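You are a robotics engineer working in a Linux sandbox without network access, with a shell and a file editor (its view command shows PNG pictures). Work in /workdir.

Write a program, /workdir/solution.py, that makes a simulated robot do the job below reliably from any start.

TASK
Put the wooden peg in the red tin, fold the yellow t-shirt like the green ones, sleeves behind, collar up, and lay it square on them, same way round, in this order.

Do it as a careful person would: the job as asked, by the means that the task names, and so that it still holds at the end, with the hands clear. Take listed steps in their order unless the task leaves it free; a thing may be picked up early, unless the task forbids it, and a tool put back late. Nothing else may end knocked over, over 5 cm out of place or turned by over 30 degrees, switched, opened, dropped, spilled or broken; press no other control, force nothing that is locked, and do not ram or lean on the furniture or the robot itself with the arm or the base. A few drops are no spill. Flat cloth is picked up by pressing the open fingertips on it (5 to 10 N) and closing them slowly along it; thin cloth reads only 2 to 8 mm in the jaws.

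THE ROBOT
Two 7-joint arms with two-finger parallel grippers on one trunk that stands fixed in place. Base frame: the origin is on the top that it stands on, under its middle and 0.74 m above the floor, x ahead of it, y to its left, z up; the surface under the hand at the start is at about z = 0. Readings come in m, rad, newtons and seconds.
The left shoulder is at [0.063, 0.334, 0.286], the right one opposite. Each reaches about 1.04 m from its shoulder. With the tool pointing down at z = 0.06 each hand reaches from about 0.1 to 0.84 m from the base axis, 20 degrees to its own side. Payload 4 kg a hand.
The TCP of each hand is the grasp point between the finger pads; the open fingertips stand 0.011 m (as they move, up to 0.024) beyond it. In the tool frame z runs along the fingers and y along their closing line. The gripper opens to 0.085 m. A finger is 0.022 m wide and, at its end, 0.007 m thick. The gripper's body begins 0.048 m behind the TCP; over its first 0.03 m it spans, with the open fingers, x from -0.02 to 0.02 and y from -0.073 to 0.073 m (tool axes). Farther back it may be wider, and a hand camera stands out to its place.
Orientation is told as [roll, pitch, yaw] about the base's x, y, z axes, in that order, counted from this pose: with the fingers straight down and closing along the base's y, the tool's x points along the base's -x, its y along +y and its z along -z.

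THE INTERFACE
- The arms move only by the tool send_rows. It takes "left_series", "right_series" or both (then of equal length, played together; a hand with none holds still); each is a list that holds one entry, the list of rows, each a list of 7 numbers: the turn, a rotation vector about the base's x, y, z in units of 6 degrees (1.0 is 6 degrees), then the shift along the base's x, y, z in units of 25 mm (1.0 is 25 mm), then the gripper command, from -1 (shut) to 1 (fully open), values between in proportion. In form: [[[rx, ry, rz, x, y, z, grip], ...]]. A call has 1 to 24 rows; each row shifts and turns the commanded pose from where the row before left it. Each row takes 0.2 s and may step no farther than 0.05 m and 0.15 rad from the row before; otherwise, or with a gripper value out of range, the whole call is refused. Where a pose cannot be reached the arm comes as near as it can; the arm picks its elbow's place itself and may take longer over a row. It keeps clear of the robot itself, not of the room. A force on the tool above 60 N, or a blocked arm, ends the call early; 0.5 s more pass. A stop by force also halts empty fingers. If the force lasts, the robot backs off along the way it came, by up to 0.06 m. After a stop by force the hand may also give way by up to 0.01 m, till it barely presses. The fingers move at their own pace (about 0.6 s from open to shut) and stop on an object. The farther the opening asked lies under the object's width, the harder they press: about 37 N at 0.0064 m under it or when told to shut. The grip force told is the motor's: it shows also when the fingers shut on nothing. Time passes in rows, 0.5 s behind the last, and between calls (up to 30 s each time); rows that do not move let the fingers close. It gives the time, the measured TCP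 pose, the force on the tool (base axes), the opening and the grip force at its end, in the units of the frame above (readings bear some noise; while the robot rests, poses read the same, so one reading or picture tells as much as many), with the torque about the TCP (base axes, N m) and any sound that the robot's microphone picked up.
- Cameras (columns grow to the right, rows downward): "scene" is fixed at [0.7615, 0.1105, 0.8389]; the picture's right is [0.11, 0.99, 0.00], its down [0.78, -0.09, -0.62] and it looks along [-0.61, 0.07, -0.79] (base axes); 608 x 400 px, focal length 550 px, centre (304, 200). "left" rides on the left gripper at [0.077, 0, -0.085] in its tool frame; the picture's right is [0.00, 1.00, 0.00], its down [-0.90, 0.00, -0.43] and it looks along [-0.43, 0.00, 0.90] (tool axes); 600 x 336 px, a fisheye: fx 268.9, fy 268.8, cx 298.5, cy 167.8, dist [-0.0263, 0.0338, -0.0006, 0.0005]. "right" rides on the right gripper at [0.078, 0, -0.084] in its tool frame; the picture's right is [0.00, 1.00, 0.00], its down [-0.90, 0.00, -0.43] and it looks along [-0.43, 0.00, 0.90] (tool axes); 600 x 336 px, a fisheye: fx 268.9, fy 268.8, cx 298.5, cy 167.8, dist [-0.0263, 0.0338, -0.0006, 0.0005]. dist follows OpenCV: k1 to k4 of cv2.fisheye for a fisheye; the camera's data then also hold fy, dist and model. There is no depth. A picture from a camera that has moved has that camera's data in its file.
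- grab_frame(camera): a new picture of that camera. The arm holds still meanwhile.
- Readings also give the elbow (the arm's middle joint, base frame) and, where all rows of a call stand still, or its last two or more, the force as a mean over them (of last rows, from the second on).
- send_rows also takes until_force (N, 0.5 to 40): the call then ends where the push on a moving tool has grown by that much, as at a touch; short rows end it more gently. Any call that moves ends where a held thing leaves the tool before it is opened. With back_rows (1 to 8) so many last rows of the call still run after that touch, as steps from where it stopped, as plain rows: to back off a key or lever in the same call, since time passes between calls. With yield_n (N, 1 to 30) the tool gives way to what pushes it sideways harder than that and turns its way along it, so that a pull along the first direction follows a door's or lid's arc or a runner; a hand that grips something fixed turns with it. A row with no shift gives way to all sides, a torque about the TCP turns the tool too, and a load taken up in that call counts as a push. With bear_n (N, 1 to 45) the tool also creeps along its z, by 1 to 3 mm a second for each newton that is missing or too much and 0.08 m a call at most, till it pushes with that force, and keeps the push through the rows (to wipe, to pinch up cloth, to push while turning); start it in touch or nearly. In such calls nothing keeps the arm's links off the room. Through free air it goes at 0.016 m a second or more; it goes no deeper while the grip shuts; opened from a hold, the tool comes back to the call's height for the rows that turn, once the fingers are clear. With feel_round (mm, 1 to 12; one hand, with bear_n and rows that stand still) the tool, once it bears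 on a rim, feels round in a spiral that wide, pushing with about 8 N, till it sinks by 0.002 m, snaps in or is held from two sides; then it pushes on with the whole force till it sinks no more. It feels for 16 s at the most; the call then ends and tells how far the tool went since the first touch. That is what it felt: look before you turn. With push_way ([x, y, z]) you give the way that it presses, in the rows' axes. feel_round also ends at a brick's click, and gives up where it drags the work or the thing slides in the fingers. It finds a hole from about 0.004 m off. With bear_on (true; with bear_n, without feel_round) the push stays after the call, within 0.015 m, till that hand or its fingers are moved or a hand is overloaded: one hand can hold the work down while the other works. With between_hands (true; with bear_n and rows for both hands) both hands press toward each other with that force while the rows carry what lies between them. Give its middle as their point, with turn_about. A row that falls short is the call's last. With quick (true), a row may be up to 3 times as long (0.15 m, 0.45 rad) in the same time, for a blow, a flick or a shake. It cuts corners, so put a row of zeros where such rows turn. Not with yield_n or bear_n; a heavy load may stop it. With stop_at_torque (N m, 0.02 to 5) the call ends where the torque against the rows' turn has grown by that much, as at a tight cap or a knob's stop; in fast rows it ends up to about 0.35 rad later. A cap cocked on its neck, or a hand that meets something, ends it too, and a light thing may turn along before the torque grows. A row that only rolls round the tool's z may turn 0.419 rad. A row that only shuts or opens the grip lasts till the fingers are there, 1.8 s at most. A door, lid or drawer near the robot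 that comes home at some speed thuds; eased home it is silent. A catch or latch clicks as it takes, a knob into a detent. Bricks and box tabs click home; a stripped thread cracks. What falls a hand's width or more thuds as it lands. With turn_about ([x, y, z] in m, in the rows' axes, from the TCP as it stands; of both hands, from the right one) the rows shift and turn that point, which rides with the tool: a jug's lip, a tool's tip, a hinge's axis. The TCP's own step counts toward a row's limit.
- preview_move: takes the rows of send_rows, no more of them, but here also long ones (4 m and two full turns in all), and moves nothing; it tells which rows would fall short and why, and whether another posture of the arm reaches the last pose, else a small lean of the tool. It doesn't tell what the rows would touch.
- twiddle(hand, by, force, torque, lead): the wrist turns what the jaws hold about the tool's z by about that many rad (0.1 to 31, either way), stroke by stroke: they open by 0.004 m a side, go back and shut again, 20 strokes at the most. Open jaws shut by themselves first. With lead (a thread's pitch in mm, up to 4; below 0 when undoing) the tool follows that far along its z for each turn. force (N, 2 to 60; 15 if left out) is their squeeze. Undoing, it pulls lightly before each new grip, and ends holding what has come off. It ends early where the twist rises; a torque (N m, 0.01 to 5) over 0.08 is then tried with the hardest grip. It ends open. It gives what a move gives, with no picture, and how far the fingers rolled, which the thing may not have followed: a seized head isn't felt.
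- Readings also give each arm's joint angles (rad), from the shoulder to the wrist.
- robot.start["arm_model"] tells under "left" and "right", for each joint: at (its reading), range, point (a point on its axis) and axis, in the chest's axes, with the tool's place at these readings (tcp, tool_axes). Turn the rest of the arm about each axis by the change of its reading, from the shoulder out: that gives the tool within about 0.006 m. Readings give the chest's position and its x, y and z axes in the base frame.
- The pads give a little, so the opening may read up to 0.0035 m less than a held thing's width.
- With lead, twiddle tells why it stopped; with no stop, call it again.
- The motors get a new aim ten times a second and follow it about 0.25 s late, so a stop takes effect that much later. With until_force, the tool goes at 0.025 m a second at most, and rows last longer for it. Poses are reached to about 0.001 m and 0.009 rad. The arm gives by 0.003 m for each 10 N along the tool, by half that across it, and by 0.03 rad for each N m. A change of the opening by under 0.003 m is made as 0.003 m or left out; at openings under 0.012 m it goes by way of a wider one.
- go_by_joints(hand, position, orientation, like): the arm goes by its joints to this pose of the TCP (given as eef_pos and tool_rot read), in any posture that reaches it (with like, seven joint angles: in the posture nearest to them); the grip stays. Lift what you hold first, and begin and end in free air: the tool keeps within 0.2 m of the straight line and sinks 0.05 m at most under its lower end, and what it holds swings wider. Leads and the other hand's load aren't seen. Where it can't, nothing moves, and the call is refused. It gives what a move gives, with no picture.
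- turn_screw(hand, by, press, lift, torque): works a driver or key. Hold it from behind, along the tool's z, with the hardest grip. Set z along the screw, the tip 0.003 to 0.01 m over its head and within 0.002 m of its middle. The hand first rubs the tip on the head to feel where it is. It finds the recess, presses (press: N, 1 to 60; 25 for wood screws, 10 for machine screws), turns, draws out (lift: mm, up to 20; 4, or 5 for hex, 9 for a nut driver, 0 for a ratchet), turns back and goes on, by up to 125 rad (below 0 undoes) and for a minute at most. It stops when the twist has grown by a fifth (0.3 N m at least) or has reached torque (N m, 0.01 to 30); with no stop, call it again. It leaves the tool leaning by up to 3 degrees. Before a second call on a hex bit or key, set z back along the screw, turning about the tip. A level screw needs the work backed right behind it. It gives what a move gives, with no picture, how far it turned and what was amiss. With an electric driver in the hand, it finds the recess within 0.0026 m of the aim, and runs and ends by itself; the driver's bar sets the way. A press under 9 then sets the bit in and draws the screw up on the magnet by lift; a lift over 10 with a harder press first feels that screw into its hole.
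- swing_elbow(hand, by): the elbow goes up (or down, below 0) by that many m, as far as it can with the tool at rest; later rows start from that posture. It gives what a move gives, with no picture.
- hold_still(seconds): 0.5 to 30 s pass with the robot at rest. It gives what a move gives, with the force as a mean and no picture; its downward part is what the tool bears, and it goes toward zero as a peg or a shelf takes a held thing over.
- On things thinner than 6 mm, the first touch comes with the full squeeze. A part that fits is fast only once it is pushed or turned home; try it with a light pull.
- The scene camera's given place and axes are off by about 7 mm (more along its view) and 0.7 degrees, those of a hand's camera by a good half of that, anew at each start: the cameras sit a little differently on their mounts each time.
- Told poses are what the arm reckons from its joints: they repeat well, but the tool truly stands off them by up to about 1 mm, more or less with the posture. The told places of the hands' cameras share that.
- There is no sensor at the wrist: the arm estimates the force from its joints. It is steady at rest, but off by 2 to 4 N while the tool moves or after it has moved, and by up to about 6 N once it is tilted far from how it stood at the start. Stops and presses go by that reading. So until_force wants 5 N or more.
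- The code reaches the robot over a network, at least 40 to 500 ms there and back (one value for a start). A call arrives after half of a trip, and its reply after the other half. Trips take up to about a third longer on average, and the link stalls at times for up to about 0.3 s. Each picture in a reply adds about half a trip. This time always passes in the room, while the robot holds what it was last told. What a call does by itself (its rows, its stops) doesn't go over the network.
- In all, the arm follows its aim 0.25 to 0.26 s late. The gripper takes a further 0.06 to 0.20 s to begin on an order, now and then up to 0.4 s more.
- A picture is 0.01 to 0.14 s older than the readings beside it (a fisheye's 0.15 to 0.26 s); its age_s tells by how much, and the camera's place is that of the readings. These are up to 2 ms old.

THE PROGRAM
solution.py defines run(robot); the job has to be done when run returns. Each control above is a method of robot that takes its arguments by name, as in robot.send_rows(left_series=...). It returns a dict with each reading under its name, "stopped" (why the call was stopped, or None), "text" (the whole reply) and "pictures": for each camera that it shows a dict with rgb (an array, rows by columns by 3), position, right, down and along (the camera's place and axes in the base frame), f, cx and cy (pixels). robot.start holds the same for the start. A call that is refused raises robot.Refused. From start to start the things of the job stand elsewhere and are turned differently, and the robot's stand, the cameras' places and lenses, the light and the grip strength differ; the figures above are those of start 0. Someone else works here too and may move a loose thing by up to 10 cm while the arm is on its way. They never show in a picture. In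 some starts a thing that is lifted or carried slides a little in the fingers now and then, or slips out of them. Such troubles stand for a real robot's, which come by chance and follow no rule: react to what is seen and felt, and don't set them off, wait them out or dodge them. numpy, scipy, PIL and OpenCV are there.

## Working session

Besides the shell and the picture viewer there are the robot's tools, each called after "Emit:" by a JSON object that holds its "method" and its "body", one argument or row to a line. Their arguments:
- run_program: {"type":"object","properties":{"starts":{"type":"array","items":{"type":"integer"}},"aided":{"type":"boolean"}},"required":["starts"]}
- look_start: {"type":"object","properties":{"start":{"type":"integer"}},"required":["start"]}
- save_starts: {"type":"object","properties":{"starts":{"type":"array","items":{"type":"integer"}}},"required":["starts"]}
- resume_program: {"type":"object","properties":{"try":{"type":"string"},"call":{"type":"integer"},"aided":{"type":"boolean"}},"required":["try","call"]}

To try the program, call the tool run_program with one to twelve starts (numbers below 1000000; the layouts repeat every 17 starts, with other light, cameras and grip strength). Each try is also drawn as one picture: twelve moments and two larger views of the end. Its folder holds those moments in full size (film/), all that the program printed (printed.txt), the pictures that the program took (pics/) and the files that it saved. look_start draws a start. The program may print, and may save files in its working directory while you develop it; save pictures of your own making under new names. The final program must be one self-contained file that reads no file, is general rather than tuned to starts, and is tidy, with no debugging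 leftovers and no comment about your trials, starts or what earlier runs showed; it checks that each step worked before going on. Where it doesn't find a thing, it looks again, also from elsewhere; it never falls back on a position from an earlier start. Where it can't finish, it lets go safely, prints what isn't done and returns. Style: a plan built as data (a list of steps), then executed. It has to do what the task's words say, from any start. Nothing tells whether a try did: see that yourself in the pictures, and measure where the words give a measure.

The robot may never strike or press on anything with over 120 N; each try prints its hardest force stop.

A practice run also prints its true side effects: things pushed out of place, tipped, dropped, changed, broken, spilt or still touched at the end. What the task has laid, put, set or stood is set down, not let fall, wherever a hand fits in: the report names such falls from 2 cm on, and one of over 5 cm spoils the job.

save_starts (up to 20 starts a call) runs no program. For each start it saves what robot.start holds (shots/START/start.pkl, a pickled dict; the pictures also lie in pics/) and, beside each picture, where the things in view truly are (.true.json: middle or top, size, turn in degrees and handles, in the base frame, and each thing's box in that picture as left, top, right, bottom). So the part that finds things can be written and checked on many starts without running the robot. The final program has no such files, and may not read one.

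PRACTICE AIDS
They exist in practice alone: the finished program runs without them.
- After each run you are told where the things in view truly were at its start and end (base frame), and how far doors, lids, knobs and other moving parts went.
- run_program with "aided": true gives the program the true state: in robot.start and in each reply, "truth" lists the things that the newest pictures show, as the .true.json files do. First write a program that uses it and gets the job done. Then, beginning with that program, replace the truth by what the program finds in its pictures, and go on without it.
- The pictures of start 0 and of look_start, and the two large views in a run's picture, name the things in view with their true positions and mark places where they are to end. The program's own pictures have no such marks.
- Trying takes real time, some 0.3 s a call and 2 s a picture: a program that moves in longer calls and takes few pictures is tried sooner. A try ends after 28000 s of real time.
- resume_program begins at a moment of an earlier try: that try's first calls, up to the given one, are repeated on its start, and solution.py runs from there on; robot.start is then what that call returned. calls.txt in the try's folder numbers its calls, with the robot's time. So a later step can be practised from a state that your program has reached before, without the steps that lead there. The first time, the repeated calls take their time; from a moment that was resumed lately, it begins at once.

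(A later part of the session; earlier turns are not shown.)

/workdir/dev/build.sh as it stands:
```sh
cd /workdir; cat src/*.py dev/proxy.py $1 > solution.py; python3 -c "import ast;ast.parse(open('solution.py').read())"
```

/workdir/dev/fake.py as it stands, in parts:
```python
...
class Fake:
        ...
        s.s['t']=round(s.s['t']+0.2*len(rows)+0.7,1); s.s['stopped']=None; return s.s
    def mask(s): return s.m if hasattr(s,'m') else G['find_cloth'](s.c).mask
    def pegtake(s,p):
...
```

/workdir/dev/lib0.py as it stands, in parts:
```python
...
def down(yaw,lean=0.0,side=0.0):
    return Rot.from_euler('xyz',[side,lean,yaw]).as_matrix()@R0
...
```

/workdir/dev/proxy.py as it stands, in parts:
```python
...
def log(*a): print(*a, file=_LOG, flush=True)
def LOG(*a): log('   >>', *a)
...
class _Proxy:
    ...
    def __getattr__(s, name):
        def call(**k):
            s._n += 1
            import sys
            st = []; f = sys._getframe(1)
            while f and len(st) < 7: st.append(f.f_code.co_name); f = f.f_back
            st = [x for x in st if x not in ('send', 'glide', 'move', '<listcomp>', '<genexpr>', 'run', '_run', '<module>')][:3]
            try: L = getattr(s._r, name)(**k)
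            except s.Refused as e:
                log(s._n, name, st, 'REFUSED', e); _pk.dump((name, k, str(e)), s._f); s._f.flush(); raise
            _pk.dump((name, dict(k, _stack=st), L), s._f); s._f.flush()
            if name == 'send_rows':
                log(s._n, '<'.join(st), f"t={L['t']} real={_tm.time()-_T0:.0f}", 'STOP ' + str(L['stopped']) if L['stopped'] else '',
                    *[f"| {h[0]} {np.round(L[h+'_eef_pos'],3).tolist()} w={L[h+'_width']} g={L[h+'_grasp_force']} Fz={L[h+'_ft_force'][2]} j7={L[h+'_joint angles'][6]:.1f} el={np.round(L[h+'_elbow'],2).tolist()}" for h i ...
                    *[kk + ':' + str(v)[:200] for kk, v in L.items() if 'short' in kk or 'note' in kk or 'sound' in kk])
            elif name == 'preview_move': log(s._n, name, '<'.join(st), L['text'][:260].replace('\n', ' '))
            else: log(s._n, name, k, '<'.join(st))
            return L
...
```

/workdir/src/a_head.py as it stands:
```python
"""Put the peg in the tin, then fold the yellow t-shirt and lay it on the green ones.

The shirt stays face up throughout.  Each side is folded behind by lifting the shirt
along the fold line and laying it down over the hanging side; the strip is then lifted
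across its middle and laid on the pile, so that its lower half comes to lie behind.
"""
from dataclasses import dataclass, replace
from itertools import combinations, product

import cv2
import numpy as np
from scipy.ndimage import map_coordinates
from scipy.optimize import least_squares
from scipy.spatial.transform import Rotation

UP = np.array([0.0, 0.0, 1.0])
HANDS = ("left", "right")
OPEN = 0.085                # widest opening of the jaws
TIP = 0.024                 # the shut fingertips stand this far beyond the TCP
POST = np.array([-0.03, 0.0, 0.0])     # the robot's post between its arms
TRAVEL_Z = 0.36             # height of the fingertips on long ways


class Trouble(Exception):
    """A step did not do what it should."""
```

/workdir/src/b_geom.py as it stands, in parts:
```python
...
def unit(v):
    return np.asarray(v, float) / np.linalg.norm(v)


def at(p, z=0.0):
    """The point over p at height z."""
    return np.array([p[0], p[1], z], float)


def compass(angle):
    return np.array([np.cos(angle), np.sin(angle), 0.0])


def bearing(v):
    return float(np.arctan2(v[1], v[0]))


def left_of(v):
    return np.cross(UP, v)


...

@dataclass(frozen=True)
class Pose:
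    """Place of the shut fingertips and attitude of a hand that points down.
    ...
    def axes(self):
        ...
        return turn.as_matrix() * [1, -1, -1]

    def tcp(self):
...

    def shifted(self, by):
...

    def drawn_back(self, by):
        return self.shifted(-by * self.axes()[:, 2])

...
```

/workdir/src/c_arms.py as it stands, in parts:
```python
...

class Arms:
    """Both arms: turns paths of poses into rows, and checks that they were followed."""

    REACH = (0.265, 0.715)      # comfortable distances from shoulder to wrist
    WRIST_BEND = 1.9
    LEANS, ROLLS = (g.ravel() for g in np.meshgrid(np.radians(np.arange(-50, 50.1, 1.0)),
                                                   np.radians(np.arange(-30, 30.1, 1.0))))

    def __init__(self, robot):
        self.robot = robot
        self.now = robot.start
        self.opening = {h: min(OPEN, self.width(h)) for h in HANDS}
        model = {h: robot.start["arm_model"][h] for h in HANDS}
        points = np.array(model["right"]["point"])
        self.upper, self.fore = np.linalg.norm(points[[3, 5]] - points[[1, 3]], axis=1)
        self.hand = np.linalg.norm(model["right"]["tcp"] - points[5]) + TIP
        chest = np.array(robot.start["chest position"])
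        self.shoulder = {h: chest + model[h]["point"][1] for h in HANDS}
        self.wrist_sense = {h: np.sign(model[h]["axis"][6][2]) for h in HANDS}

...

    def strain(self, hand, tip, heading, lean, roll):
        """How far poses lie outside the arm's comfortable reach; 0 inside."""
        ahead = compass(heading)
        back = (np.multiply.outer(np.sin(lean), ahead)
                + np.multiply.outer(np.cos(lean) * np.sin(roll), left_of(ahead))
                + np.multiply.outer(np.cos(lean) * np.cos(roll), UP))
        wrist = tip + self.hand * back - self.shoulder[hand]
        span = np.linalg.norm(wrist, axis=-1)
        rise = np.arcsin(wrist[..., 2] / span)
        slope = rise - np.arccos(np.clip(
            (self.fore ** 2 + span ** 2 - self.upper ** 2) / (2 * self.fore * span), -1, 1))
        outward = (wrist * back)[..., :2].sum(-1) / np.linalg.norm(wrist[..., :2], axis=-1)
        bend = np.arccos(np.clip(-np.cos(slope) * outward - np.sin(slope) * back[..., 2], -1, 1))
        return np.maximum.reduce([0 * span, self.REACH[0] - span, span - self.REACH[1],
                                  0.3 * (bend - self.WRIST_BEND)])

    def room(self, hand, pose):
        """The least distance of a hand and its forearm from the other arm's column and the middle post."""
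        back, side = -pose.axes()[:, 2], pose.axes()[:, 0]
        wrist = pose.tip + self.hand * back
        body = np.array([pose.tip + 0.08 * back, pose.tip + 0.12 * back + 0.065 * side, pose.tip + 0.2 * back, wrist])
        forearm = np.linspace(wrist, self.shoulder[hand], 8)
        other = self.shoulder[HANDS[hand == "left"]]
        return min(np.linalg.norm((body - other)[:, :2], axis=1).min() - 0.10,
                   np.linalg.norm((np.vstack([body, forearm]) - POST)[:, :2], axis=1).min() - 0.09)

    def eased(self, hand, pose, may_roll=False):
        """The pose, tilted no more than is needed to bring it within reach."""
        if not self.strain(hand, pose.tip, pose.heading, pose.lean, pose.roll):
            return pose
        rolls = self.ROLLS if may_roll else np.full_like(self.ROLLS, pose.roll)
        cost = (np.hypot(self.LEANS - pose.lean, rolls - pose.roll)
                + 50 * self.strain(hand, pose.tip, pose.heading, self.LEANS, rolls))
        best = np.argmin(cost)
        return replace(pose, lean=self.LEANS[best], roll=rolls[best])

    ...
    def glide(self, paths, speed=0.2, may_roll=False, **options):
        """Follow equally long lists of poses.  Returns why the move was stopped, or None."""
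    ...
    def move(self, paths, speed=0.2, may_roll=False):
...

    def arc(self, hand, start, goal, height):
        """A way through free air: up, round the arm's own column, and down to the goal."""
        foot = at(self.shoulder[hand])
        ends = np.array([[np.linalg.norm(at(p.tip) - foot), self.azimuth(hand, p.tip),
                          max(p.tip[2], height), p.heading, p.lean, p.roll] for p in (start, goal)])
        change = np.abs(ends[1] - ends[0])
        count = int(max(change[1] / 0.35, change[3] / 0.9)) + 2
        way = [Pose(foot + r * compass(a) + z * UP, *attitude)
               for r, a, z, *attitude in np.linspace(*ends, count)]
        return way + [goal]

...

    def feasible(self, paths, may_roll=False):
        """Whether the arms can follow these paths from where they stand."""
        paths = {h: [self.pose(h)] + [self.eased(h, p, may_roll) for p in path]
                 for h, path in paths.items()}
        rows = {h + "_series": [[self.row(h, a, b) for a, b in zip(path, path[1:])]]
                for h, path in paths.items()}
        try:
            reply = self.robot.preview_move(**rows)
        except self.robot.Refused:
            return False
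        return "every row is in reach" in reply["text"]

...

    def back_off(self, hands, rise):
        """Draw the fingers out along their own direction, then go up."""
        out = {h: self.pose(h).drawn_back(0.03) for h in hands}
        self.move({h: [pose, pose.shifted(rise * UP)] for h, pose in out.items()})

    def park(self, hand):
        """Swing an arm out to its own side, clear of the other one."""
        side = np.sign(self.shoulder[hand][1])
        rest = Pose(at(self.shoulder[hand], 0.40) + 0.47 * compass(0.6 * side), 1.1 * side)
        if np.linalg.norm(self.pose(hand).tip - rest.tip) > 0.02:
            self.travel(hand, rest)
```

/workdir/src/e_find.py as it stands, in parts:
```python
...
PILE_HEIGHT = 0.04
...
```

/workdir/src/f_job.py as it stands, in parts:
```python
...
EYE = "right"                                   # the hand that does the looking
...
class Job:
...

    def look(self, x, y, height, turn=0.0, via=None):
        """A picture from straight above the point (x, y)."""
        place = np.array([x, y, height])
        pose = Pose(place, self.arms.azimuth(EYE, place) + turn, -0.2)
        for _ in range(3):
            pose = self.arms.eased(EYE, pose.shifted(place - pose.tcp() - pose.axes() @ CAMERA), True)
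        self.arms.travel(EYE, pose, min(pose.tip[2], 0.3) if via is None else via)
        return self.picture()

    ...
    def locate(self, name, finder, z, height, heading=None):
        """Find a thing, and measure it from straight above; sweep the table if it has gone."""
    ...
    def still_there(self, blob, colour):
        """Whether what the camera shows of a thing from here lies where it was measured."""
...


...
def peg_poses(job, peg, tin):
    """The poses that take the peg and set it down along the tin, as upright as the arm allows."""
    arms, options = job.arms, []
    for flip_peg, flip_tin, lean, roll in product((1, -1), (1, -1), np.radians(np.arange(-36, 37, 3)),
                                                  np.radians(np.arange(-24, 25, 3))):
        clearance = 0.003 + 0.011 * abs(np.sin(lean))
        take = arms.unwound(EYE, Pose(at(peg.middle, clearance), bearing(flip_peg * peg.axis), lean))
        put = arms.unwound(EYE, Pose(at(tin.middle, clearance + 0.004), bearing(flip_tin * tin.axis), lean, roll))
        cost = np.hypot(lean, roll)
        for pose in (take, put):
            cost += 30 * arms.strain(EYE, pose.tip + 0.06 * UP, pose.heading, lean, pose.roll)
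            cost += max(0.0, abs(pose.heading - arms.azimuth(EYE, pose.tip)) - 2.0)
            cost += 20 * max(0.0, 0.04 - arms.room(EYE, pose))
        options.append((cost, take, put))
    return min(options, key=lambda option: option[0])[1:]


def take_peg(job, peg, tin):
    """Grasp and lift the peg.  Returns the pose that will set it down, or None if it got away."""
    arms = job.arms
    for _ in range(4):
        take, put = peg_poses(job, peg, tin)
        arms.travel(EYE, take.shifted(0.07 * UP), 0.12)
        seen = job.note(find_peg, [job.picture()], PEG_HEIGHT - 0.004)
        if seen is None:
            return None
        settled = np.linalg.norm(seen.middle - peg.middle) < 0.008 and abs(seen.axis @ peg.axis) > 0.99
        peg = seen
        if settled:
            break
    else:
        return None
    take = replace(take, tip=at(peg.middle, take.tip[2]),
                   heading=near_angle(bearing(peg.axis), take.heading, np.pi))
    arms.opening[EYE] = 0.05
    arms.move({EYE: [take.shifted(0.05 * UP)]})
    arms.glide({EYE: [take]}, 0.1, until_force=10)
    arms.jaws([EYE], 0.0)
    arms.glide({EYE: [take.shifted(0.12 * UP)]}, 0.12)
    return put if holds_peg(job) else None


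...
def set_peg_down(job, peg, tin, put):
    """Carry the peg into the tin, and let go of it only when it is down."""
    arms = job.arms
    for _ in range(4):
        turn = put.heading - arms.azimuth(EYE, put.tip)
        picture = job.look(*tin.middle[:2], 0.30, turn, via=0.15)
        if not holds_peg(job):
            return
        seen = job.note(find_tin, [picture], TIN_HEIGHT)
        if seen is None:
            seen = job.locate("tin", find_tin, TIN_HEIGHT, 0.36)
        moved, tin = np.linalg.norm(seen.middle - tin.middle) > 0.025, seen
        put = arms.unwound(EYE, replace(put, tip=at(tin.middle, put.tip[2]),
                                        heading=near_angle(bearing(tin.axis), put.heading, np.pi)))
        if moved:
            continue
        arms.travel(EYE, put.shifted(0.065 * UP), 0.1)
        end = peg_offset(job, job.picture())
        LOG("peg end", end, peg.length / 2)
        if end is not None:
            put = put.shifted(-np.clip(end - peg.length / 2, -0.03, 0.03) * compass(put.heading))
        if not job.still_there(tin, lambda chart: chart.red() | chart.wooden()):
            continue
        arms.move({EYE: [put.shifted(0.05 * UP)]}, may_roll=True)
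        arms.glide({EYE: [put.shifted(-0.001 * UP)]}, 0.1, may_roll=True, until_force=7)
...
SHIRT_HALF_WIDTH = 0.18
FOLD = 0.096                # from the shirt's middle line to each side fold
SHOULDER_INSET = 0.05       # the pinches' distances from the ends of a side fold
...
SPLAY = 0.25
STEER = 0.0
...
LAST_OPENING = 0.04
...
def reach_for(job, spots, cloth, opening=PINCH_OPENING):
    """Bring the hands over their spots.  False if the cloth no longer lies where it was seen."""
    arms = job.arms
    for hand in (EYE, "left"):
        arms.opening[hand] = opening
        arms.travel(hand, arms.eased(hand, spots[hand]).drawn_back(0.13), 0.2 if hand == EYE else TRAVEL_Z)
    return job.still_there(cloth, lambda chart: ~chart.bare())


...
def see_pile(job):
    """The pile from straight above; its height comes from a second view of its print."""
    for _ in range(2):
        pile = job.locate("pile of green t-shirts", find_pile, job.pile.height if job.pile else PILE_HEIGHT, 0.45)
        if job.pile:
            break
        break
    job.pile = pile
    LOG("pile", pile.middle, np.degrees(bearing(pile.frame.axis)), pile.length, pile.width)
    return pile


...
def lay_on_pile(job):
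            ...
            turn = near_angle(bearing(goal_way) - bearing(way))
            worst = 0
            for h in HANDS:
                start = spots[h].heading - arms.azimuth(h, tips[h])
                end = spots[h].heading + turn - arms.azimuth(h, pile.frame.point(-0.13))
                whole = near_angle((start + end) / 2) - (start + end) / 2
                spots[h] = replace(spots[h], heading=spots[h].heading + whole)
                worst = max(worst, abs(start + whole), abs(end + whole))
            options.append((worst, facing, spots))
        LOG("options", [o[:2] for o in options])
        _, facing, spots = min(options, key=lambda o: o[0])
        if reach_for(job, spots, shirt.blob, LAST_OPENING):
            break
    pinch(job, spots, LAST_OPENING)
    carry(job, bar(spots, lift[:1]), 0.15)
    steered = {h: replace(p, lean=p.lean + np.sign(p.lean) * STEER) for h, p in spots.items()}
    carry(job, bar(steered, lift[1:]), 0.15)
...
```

View /workdir/view/s.png

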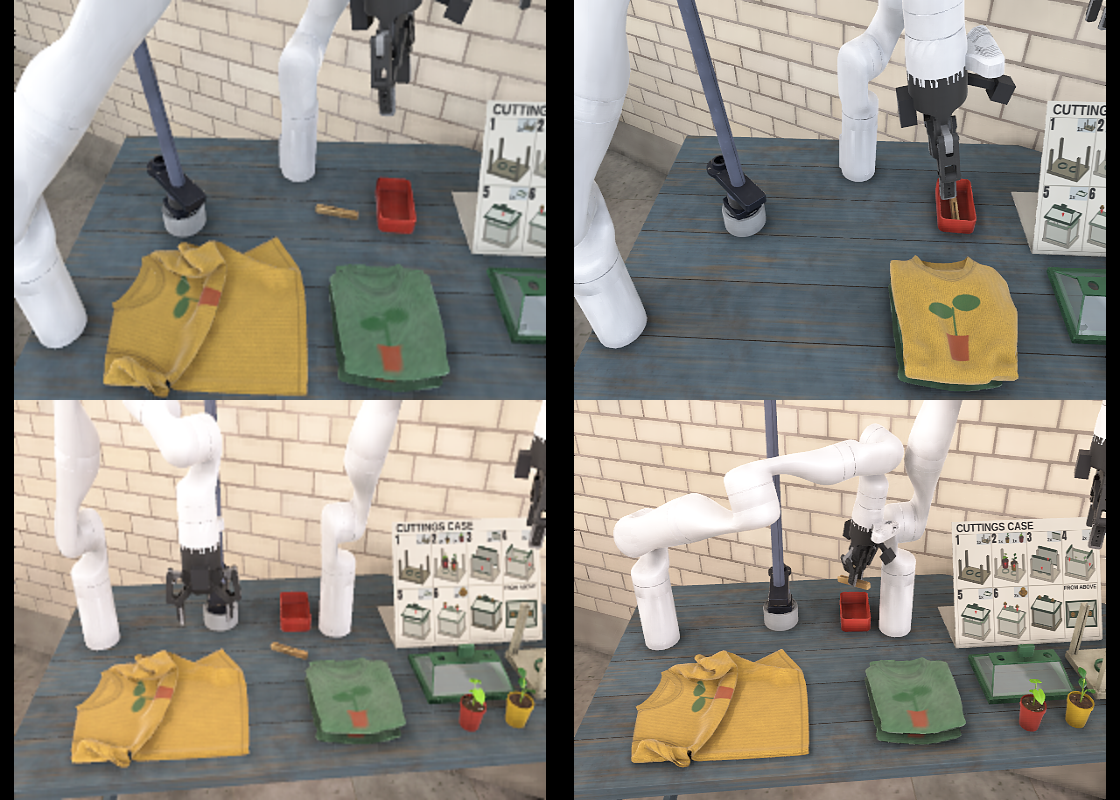

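```bash
cd /workdir; python3 - <<'E'
import re
p='src/c_arms.py'; s=open(p).read()
a=s.index('    def strain('); b=s.index('    def eased(')
s=s[:a]+'''    def strain(self, hand, tip, heading, lean, roll):
        """How far poses lie outside the arm's comfortable reach or too near the robot itself; 0 if not."""
        ahead = compass(heading)
        back = (np.multiply.outer(np.sin(lean), ahead)
                + np.multiply.outer(np.cos(lean) * np.sin(roll), left_of(ahead))
                + np.multiply.outer(np.cos(lean) * np.cos(roll), UP))
        wrist = tip + self.hand * back - self.shoulder[hand]
        span, plan = np.linalg.norm(wrist, axis=-1), np.linalg.norm(wrist[..., :2], axis=-1)
        slope = np.arcsin(wrist[..., 2] / span) - corner(self.fore, span, self.upper)
        outward = (wrist * back)[..., :2].sum(-1) / plan
        bend = np.arccos(np.clip(-np.cos(slope) * outward - np.sin(slope) * back[..., 2], -1, 1))

        column, post = (at(p - self.shoulder[hand]) for p in (self.shoulder[HANDS[hand == "left"]], POST))
        camera = wrist - (self.hand - 0.12) * back + 0.07 * ahead
        beside_post = wrist * np.clip(wrist @ post / plan ** 2, 0, 1)[..., None]
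        crowding = [room - np.linalg.norm((part - thing)[..., :2], axis=-1) for part, thing, room in
                    ((wrist, column, 0.16), (camera, column, 0.105), (beside_post, post, 0.11))]
        return np.maximum.reduce([0 * span, self.REACH[0] - span, span - self.REACH[1],
                                  0.3 * (bend - self.WRIST_BEND), *crowding])

    def posture(self, hand, pose):
        """The joint angles with which the arm holds about this pose, elbow up."""
        wrist = pose.drawn_back(self.hand).tip - self.shoulder[hand]
        span, azimuth, sense = np.linalg.norm(wrist), bearing(wrist), self.sense[hand]
        shoulder = np.arccos(wrist[2] / span) - corner(self.upper, span, self.fore)
        elbow = np.pi - corner(self.upper, self.fore, span)
        angles = [sense * azimuth, shoulder, 0, elbow, 0, min(np.pi - shoulder - elbow, self.WRIST_BEND),
                  sense * (pose.heading - azimuth)]
        return np.clip(angles, -3.0, 3.0).tolist()

'''+s[b:]
a=s.index('    def arc('); b=s.index('    def feasible(')
s=s[:a]+'''    def swing(self, hand, pose):
        """Go through free air by the joints, so that the arm ends elbow up; by rows if that is refused."""
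        pose = self.eased(hand, pose, may_roll=True)
        attitude = Rotation.from_matrix(pose.axes() * [-1, 1, -1]).as_euler("xyz")
        try:
            self.now = self.robot.go_by_joints(hand=hand, position=pose.tcp().tolist(),
                                               orientation=attitude.tolist(), like=self.posture(hand, pose))
        except self.robot.Refused:
            return self.move({hand: [pose]}, may_roll=True)
        if self.now["stopped"]:
            raise Trouble(f"a move ended early: {self.now['stopped']}")

    def travel(self, hand, goal):
        """Go to the goal: directly if it is near, else up, across and down."""
        here = self.pose(hand)
        if np.linalg.norm(at(goal.tip - here.tip)) > 0.13 or abs(goal.heading - here.heading) > 0.5:
            if here.tip[2] < TRAVEL_Z - 0.03:
                self.glide({hand: [here.above(TRAVEL_Z)]}, 0.22, may_roll=True)
            if goal.tip[2] < TRAVEL_Z - 0.08:
                self.swing(hand, goal.above(TRAVEL_Z))
            self.swing(hand, goal.above(0.12))
            if goal.tip[2] >= 0.12:
                return
        self.move({hand: [goal]}, may_roll=True)

'''+s[b:]
a=s.index('    def back_off(')
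s=s[:a]+'''    def back_off(self, hands, rise):
        """Draw the fingers out along their own direction, then go up and apart."""
        out = {h: self.pose(h).drawn_back(0.03) for h in hands}
        clear = apart({h: pose.shifted(rise * UP) for h, pose in out.items()}) if rise > 0.1 else {h: pose.shifted(rise * UP) for h, pose in out.items()}
        self.move({h: [out[h], out[h].shifted(min(rise, 0.04) * UP), clear[h]] for h in hands}, may_roll=True)

    def park(self, hand):
        """Hold an arm up high on its own side, clear of the other one."""
        outward = 0.7 * np.sign(self.shoulder[hand][1])
        rest = Pose(at(self.shoulder[hand], 0.62) + 0.47 * compass(outward), outward, -0.6)
        if np.linalg.norm(self.pose(hand).tip - rest.tip) > 0.02:
            self.travel(hand, rest)

'''
s=s.replace('wrist_sense','sense')
s=s.replace('''class Arms:''','''def apart(poses):
    """The hands' poses, the right one moved off if the two would stand close together."""
    if len(poses) < 2:
        return poses
    away = at(poses["right"].tip - poses["left"].tip)
    return {**poses, "right": poses["right"].shifted(unit(away) * max(0.0, 0.27 - np.linalg.norm(away)))}


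class Arms:''')
open(p,'w').write(s)

p='src/b_geom.py'; s=open(p).read()
s=s.replace('''@dataclass(frozen=True)''','''def corner(a, b, opposite):
    """The angle between the sides a and b of a triangle."""
    return np.arccos(np.clip((a ** 2 + b ** 2 - opposite ** 2) / (2 * a * b), -1, 1))


@dataclass(frozen=True)''')
s=s.replace('''    def drawn_back(''','''    def above(self, z):
        return replace(self, tip=at(self.tip, max(z, self.tip[2])))

    def drawn_back(''')
open(p,'w').write(s)
p='src/a_head.py'; s=open(p).read()
s=s.replace('TRAVEL_Z = 0.36','TRAVEL_Z = 0.30').replace('combinations, ','')
open(p,'w').write(s)

p='src/f_job.py'; s=open(p).read()
s=s.replace('def look(self, x, y, height, turn=0.0, via=None)','def look(self, x, y, height, turn=0.0)')
s=s.replace('self.arms.travel(EYE, pose, min(pose.tip[2], 0.3) if via is None else via)','self.arms.travel(EYE, pose)')
s=s.replace('''            cost += 20 * max(0.0, 0.04 - arms.room(EYE, pose))
''','')
s=s.replace('take.shifted(0.07 * UP), 0.12)','take.shifted(0.07 * UP))').replace(', turn, via=0.15)',', turn)').replace('put.shifted(0.065 * UP), 0.1)','put.shifted(0.065 * UP))')
a=s.index('    for hand in (EYE, "left"):'); b=s.index('    return job.still_there(cloth')
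s=s[:a]+'''    ready = {h: arms.eased(h, spots[h]).drawn_back(0.13) for h in HANDS}
    for hand in (EYE, "left"):
        arms.travel(hand, apart(ready)[hand])
    arms.opening = dict.fromkeys(HANDS, opening)
    arms.move({h: [ready[h]] for h in HANDS})
'''+s[b:]
s=s.replace('''            options.append((worst, facing, spots))''','''            options.append((worst + 0.3 * facing, facing, spots))''')
s=s.replace('''    for _ in range(2):
        pile = job.locate("pile of green t-shirts", find_pile, job.pile.height if job.pile else PILE_HEIGHT, 0.45)
        if job.pile:
            break
        break
    job.pile = pile
''','''    pile = job.locate("pile of green t-shirts", find_pile, PILE_HEIGHT, 0.45)
''').replace("The pile from straight above; its height comes from a second view of its print.","The pile from straight above.")
s=s.replace('FOLD = 0.096 ','FOLD = 0.098 ')
open(p,'w').write(s)

p='dev/proxy.py'; s=open(p).read()
s=s.replace('''            elif name == 'preview_move':''','''            elif name == 'go_by_joints':
                h = k['hand']; log(s._n, 'GBJ', '<'.join(st), f"t={L['t']} real={_tm.time()-_T0:.0f}", 'STOP ' + str(L['stopped']) if L['stopped'] else '', h[0], np.round(L[h+'_eef_pos'],3).tolist(), 'like', np.round(k['like'],1).tolist(), 'got', np.round(L[h+'_joint angles'],1).tolist(), 'w', L[h+'_width'])
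            elif name == 'preview_move':''').replace("j7={L[h+'_joint angles'][6]:.1f} el={np.round(L[h+'_elbow'],2).tolist()}","j={np.round(L[h+'_joint angles'],1).tolist()}")
open(p,'w').write(s)
p='dev/fake.py'; s=open(p).read()
s=s.replace('''    def mask(s):''','''    def go_by_joints(s,hand,position,orientation,like):
        s.s=dict(s.s); h=hand; s.s[h+'_eef_pos']=position; s.s[h+'_tool_rot']=orientation; s.s[h+'_joint angles']=like; s.rho[h]=(1 if h=='right' else -1)*like[6]; s.s['stopped']=None; return s.s
    def mask(s):''')
open(p,'w').write(s)
E
cat > dev/v2.py <<'E'

def variant(robot):
    import os; k = int(os.getcwd().split('start')[-1]) if 'start' in os.getcwd() else 0
    v = dict(zip('GRIP_ASIDE SPLAY STEER LAST_OPENING'.split(), [(0.06,0.25,0,0.04),(0.06,0.25,0.25,0.04),(0.07,0.2,0,0.04),(0.06,0.25,0,0.025),(0.05,0.35,0,0.04),(0.06,0.25,0,0.06)][k % 6]))
    v['SLACK'] = 0.009 if (k // 6) % 2 else 0.002
    globals().update(v); LOG('variant', k, v)
E
sh dev/build.sh dev/v2.py; ls /tmp/M.pkl; time python3 dev/fake.py 17; cut -c1-200 /tmp/fk/log.txt | grep -v grab | head -60; python3 dev/fake.py 23
```

```text
/tmp/M.pkl
Done.
cwd /tmp/fk
   >> variant 0 {'GRIP_ASIDE': 0.06, 'SPLAY': 0.25, 'STEER': 0, 'LAST_OPENING': 0.04, 'SLACK': 0.002}
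1 travel<park<survey t=0.9 real=1  | l [0.494, 0.568, 0.324] w=0.085 g=0.0 Fz=0.0 j=[0.0, 0.0, 0.0, 0.0, 0.0, 0.0, -2.6]
2 GBJ swing<travel<park t=0.9 real=1  l [0.409, 0.629, 0.64] like [-0.7, 0.1, 0.0, 0.8, 0.0, 1.9, -0.0] got [-0.7, 0.1, 0.0, 0.8, 0.0, 1.9, -0.0] w 0.085
3 jaws<survey t=1.8 real=1  | r [0.376, -0.01, 0.243] w=0.085 g=0.0 Fz=0.0 j=[0.0, 0.0, 0.0, 0.0, 0.0, 0.0, 2.3]
4 travel<look<survey t=3.7 real=1  | r [0.311, -0.079, 0.453] w=0.085 g=0.0 Fz=0.0 j=[0.0, 0.0, 0.0, 0.0, 0.0, 0.0, 2.3]
6 GBJ swing<travel<look t=3.7 real=1  r [0.19, -0.082, 0.452] like [1.3, -0.1, 0.0, 1.5, 0.0, 1.7, -1.3] got [1.3, -0.1, 0.0, 1.5, 0.0, 1.7, -1.3] w 0.085
8 GBJ swing<travel<look t=3.7 real=1  r [0.426, 0.158, 0.432] like [1.0, 0.7, 0.0, 0.5, 0.0, 1.9, -0.6] got [1.0, 0.7, 0.0, 0.5, 0.0, 1.9, -0.6] w 0.085
10 GBJ swing<travel<look t=3.7 real=1  r [0.233, 0.162, 0.402] like [1.2, 0.4, 0.0, 1.1, 0.0, 1.7, 0.6] got [1.2, 0.4, 0.0, 1.1, 0.0, 1.7, 0.6] w 0.085
12 GBJ swing<travel<look t=3.7 real=1  r [0.354, 0.094, 0.324] like [0.9, 0.5, 0.0, 1.1, 0.0, 1.5, 1.8] got [0.9, 0.5, 0.0, 1.1, 0.0, 1.5, 1.8] w 0.085
13 GBJ swing<travel<look t=3.7 real=1  r [0.354, 0.094, 0.222] like [0.9, 0.6, 0.0, 1.3, 0.0, 1.2, 1.8] got [0.9, 0.6, 0.0, 1.3, 0.0, 1.2, 1.8] w 0.085
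15 jaws<put_peg_in_tin t=4.6 real=11  | r [0.354, 0.094, 0.222] w=0.085 g=0.0 Fz=0.0 j=[0.0, 0.0, 0.0, 0.0, 0.0, 0.0, 1.7]
16 travel<look<locate t=5.9 real=11  | r [0.354, 0.094, 0.324] w=0.085 g=0.0 Fz=0.0 j=[0.0, 0.0, 0.0, 0.0, 0.0, 0.0, 1.7]
17 GBJ swing<travel<look t=5.9 real=11  r [0.19, -0.082, 0.452] like [1.3, -0.1, 0.0, 1.5, 0.0, 1.7, -1.3] got [1.3, -0.1, 0.0, 1.5, 0.0, 1.7, -1.3] w 0.085
19 GBJ swing<travel<look t=5.9 real=11  r [0.337, 0.286, 0.324] like [1.2, 0.8, 0.0, 0.6, 0.0, 1.7, 0.0] got [1.2, 0.8, 0.0, 0.6, 0.0, 1.7, 0.0] w 0.085
20 GBJ swing<travel<look t=5.9 real=11  r [0.337, 0.286, 0.242] like [1.2, 0.8, 0.0, 0.9, 0.0, 1.5, 0.0] got [1.2, 0.8, 0.0, 0.9, 0.0, 1.5, 0.0] w 0.085
22 travel<look<locate t=7.2 real=12  | r [0.273, 0.197, 0.242] w=0.085 g=0.0 Fz=0.0 j=[0.0, 0.0, 0.0, 0.0, 0.0, 0.0, 0.0]
   >> tin [0.3691 0.3706 0.04  ] 2.3996452779381263 0.14132216999153935 0.09598717537177794 peg [0.297 0.254 0.012] 2.607884182400262 0.1045285467904294
24 travel<take_peg<put_peg_in_tin t=8.3 real=12  | r [0.273, 0.197, 0.324] w=0.085 g=0.0 Fz=0.0 j=[0.0, 0.0, 0.0, 0.0, 0.0, 0.0, 0.0]
25 GBJ swing<travel<take_peg t=8.3 real=12  r [0.297, 0.253, 0.324] like [1.2, 0.8, 0.0, 0.5, 0.0, 1.8, 1.4] got [1.2, 0.8, 0.0, 0.5, 0.0, 1.8, 1.4] w 0.085
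26 GBJ swing<travel<take_peg t=8.3 real=12  r [0.297, 0.254, 0.144] like [1.2, 0.9, 0.0, 1.0, 0.0, 1.3, 1.4] got [1.2, 0.9, 0.0, 1.0, 0.0, 1.3, 1.4] w 0.085
27 travel<take_peg<put_peg_in_tin t=9.4 real=12  | r [0.297, 0.254, 0.097] w=0.085 g=0.0 Fz=0.0 j=[0.0, 0.0, 0.0, 0.0, 0.0, 0.0, 1.4]
29 take_peg<put_peg_in_tin t=10.3 real=12  | r [0.294, 0.256, 0.077] w=0.05 g=0.0 Fz=0.0 j=[0.0, 0.0, 0.0, 0.0, 0.0, 0.0, 1.4]
30 take_peg<put_peg_in_tin t=11.6 real=12  | r [0.294, 0.256, 0.027] w=0.05 g=0.0 Fz=0.0 j=[0.0, 0.0, 0.0, 0.0, 0.0, 0.0, 1.4]
31 jaws<take_peg<put_peg_in_tin t=12.5 real=12  | r [0.294, 0.256, 0.027] w=0.015 g=0.0 Fz=0.0 j=[0.0, 0.0, 0.0, 0.0, 0.0, 0.0, 1.4]
32 take_peg<put_peg_in_tin t=14.4 real=12  | r [0.294, 0.256, 0.147] w=0.015 g=0.0 Fz=0.0 j=[0.0, 0.0, 0.0, 0.0, 0.0, 0.0, 1.4]
33 travel<look<set_peg_down t=16.1 real=12  | r [0.294, 0.255, 0.324] w=0.015 g=0.0 Fz=0.0 j=[0.0, 0.0, 0.0, 0.0, 0.0, 0.0, 1.4]
34 GBJ swing<travel<look t=16.1 real=12  r [0.426, 0.346, 0.322] like [1.0, 0.9, 0.0, 0.5, 0.0, 1.7, 1.4] got [1.0, 0.9, 0.0, 0.5, 0.0, 1.7, 1.4] w 0.015
35 GBJ swing<travel<look t=16.1 real=12  r [0.428, 0.348, 0.204] like [1.0, 1.1, 0.0, 0.5, 0.0, 1.6, 1.4] got [1.0, 1.1, 0.0, 0.5, 0.0, 1.6, 1.4] w 0.015
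37 travel<set_peg_down<put_peg_in_tin t=17.6 real=13  | r [0.368, 0.372, 0.095] w=0.015 g=0.0 Fz=0.0 j=[0.0, 0.0, 0.0, 0.0, 0.0, 0.0, 1.2]
   >> peg end None 0.0522642733952147
40 set_peg_down<put_peg_in_tin t=18.5 real=13  | r [0.368, 0.372, 0.08] w=0.015 g=0.0 Fz=0.0 j=[0.0, 0.0, 0.0, 0.0, 0.0, 0.0, 1.2]
41 set_peg_down<put_peg_in_tin t=19.8 real=13  | r [0.368, 0.373, 0.029] w=0.015 g=0.0 Fz=0.0 j=[0.0, 0.0, 0.0, 0.0, 0.0, 0.0, 1.2]
42 jaws<set_peg_down<put_peg_in_tin t=20.7 real=13  | r [0.368, 0.373, 0.029] w=0.032 g=0.0 Fz=0.0 j=[0.0, 0.0, 0.0, 0.0, 0.0, 0.0, 1.2]
43 back_off<set_peg_down<put_peg_in_tin t=22.0 real=13  | r [0.363, 0.368, 0.129] w=0.032 g=0.0 Fz=0.0 j=[0.0, 0.0, 0.0, 0.0, 0.0, 0.0, 1.2]
44 jaws<put_peg_in_tin t=22.9 real=13  | r [0.363, 0.368, 0.129] w=0.085 g=0.0 Fz=0.0 j=[0.0, 0.0, 0.0, 0.0, 0.0, 0.0, 1.2]
45 travel<look<locate t=24.6 real=13  | r [0.362, 0.364, 0.322] w=0.085 g=0.0 Fz=0.0 j=[0.0, 0.0, 0.0, 0.0, 0.0, 0.0, 1.3]
46 GBJ swing<travel<look t=24.6 real=13  r [0.347, 0.32, 0.323] like [1.2, 0.9, 0.0, 0.5, 0.0, 1.8, 0.0] got [1.2, 0.9, 0.0, 0.5, 0.0, 1.8, 0.0] w 0.085
47 GBJ swing<travel<look t=24.6 real=13  r [0.348, 0.321, 0.242] like [1.2, 0.9, 0.0, 0.6, 0.0, 1.6, 0.0] got [1.2, 0.9, 0.0, 0.6, 0.0, 1.6, 0.0] w 0.085
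49 travel<look<locate t=25.5 real=13  | r [0.348, 0.321, 0.242] w=0.085 g=0.0 Fz=0.0 j=[0.0, 0.0, 0.0, 0.0, 0.0, 0.0, 0.0]
   >> tin [0.3701 0.3751 0.04  ] 2.383214422697804 0.14191790710300514 0.09622097945129801 peg [0.3713 0.3762 0.012 ] 2.3996458316386757 0.1028672431867055
51 travel<look<locate t=26.6 real=13  | r [0.347, 0.32, 0.323] w=0.085 g=0.0 Fz=0.0 j=[0.0, 0.0, 0.0, 0.0, 0.0, 0.0, 0.0]
52 GBJ swing<travel<look t=26.6 real=13  r [0.472, 0.127, 0.352] like [0.8, 0.6, 0.0, 0.9, 0.0, 1.6, 0.0] got [0.8, 0.6, 0.0, 0.9, 0.0, 1.6, 0.0] w 0.085
   >> pile [0.5199 0.1661 0.04  ] -42.89166741678023 0.21483196897603143 0.19438544618492298
54 GBJ swing<travel<look t=26.6 real=13  r [0.278, -0.129, 0.452] like [0.6, -0.0, 0.0, 1.4, 0.0, 1.7, 1.8] got [0.6, -0.0, 0.0, 1.4, 0.0, 1.7, 1.8] w 0.085
56 GBJ swing<travel<reach_for t=26.6 real=13  r [0.213, -0.211, 0.322] like [0.6, 0.0, 0.0, 1.9, 0.0, 1.2, -0.1] got [0.6, 0.0, 0.0, 1.9, 0.0, 1.2, -0.1] w 0.085
57 GBJ swing<travel<reach_for t=26.6 real=13  r [0.213, -0.211, 0.142] like [0.6, 0.3, 0.0, 2.2, 0.0, 0.6, -0.1] got [0.6, 0.3, 0.0, 2.2, 0.0, 0.6, -0.1] w 0.085
58 travel<reach_for<fold_first_side t=27.5 real=13  | r [0.213, -0.211, 0.141] w=0.085 g=0.0 Fz=0.0 j=[0.0, 0.0, 0.0, 0.0, 0.0, 0.0, -0.2]
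59 GBJ swing<travel<reach_for t=27.5 real=13  l [0.416, -0.017, 0.324] like [0.8, 0.5, 0.0, 1.2, 0.0, 1.5, -1.5] got [0.8, 0.5, 0.0, 1.2, 0.0, 1.5, -1.5] w 0.085
60 GBJ swing<travel<reach_for t=27.5 real=13  l [0.416, -0.017, 0.154] like [0.8, 0.6, 0.0, 1.5, 0.0, 1.0, -1.5] got [0.8, 0.6, 0.0, 1.5, 0.0, 1.0, -1.5] w 0.085
61 reach_for<fold_first_side t=28.4 real=13  | l [0.416, -0.017, 0.154] w=0.04 g=0.0 Fz=0.0 j=[0.0, 0.0, 0.0, 0.0, 0.0, 0.0, -1.5] | r [0.213, -0.211, 0.141] w=0.04 g=0.0 Fz=0.0 j=[0.0, 0.0, 0.0, 0.0,
   >> first Frame(origin=array([ 0.0682, -0.175 ,  0.    ]), axis=array([ 0.8908,  0.4545, -0.    ])) {-1: Frame(origin=array([ 0.4853, -0.0647,  0.    ]), axis=array([-0.6835,  0.7299, -0.    ])), 1:
63 pinch<fold_first_side t=29.9 real=14  | l [0.416, -0.017, 0.036] w=0.04 g=0.0 Fz=0.0 j=[0.0, 0.0, 0.0, 0.0, 0.0, 0.0, -1.5] | r [0.166, -0.235, 0.034] w=0.04 g=0.0 Fz=0.0 j=[0.0, 0.0, 0.0, 0.0, 0.0
64 jaws<pinch<fold_first_side t=32.2 real=14  | l [0.416, -0.017, 0.036] w=0.04 g=0.0 Fz=0.0 j=[0.0, 0.0, 0.0, 0.0, 0.0, 0.0, -1.5] | r [0.166, -0.235, 0.034] w=0.04 g=0.0 Fz=0.0 j=[0.0, 0.0, 0.0, 0.0
65 jaws<pinch<fold_first_side t=33.7 real=14  | l [0.416, -0.017, 0.036] w=0.004 g=0.0 Fz=0.0 j=[0.0, 0.0, 0.0, 0.0, 0.0, 0.0, -1.5] | r [0.166, -0.235, 0.034] w=0.004 g=0.0 Fz=0.0 j=[0.0, 0.0, 0.0, 0
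66 carry<fold_first_side t=37.2 real=14  | l [0.318, 0.165, 0.374] w=0.004 g=0.0 Fz=0.0 j=[0.0, 0.0, 0.0, 0.0, 0.0, 0.0, -1.4] | r [0.026, -0.133, 0.374] w=0.004 g=0.0 Fz=0.0 j=[0.0, 0.0, 0.0, 0.0, 0.
67 carry<fold_first_side t=41.3 real=14  | l [0.524, -0.038, 0.044] w=0.004 g=0.0 Fz=0.0 j=[0.0, 0.0, 0.0, 0.0, 0.0, 0.0, -1.5] | r [0.236, -0.331, 0.043] w=0.004 g=0.0 Fz=0.0 j=[0.0, 0.0, 0.0, 0.0, 0
68 jaws<let_go<fold_first_side t=42.2 real=14  | l [0.524, -0.038, 0.044] w=0.03 g=0.0 Fz=0.0 j=[0.0, 0.0, 0.0, 0.0, 0.0, 0.0, -1.5] | r [0.236, -0.331, 0.043] w=0.03 g=0.0 Fz=0.0 j=[0.0, 0.0, 0.0, 0.
69 back_off<let_go<fold_first_side t=44.1 real=14  | l [0.528, -0.041, 0.213] w=0.03 g=0.0 Fz=0.0 j=[0.0, 0.0, 0.0, 0.0, 0.0, 0.0, -1.5] | r [0.245, -0.328, 0.212] w=0.03 g=0.0 Fz=0.0 j=[0.0, 0.0, 0.0
70 travel<park<let_go t=45.4 real=14  | l [0.526, -0.04, 0.324] w=0.03 g=0.0 Fz=0.0 j=[0.0, 0.0, 0.0, 0.0, 0.0, 0.0, -1.5]
Done.
real	0m15.746s
user	0m17.386s
sys	0m0.973s
numpy/_core/fromnumeric.py:3860: RuntimeWarning: Mean of empty slice.
  return _methods._mean(a, axis=axis, dtype=dtype,
numpy/_core/_methods.py:144: RuntimeWarning: invalid value encountered in scalar divide
  ret = ret.dtype.type(ret / rcount)
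```

```bash
cd /workdir; python3 - <<'E'
p='src/c_arms.py'; s=open(p).read()
a=s.index('    def travel('); b=s.index('    def feasible(')
s=s[:a]+'''    def travel(self, hand, goal):
        """Go to the goal: directly if it is near, else up, across and down."""
        here = self.pose(hand)
        far = np.linalg.norm(at(goal.tip - here.tip)) > 0.13 or abs(goal.heading - here.heading) > 0.5
        if far and here.tip[2] < TRAVEL_Z - 0.08:
            self.glide({hand: [here.above(TRAVEL_Z)]}, 0.22, may_roll=True)
        if far and goal.tip[2] < TRAVEL_Z - 0.08:
            self.swing(hand, goal.above(TRAVEL_Z))
        if far or min(here.tip[2], goal.tip[2]) > LOW_Z:
            self.swing(hand, goal.above(LOW_Z))
        if np.linalg.norm(self.pose(hand).tip - goal.tip) > 0.004:
            self.move({hand: [goal]}, may_roll=True)

'''+s[b:]
open(p,'w').write(s)
p='src/a_head.py'; s=open(p).read()
s=s.replace('TRAVEL_Z = 0.30             # height of the fingertips on long ways\n','TRAVEL_Z = 0.30             # height of the fingertips on long ways\nLOW_Z = 0.12                # below this they move in straight lines only\n')
open(p,'w').write(s)
E
sh dev/build.sh dev/v2.py; python3 dev/fake.py 17
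```

```text
Done.
```

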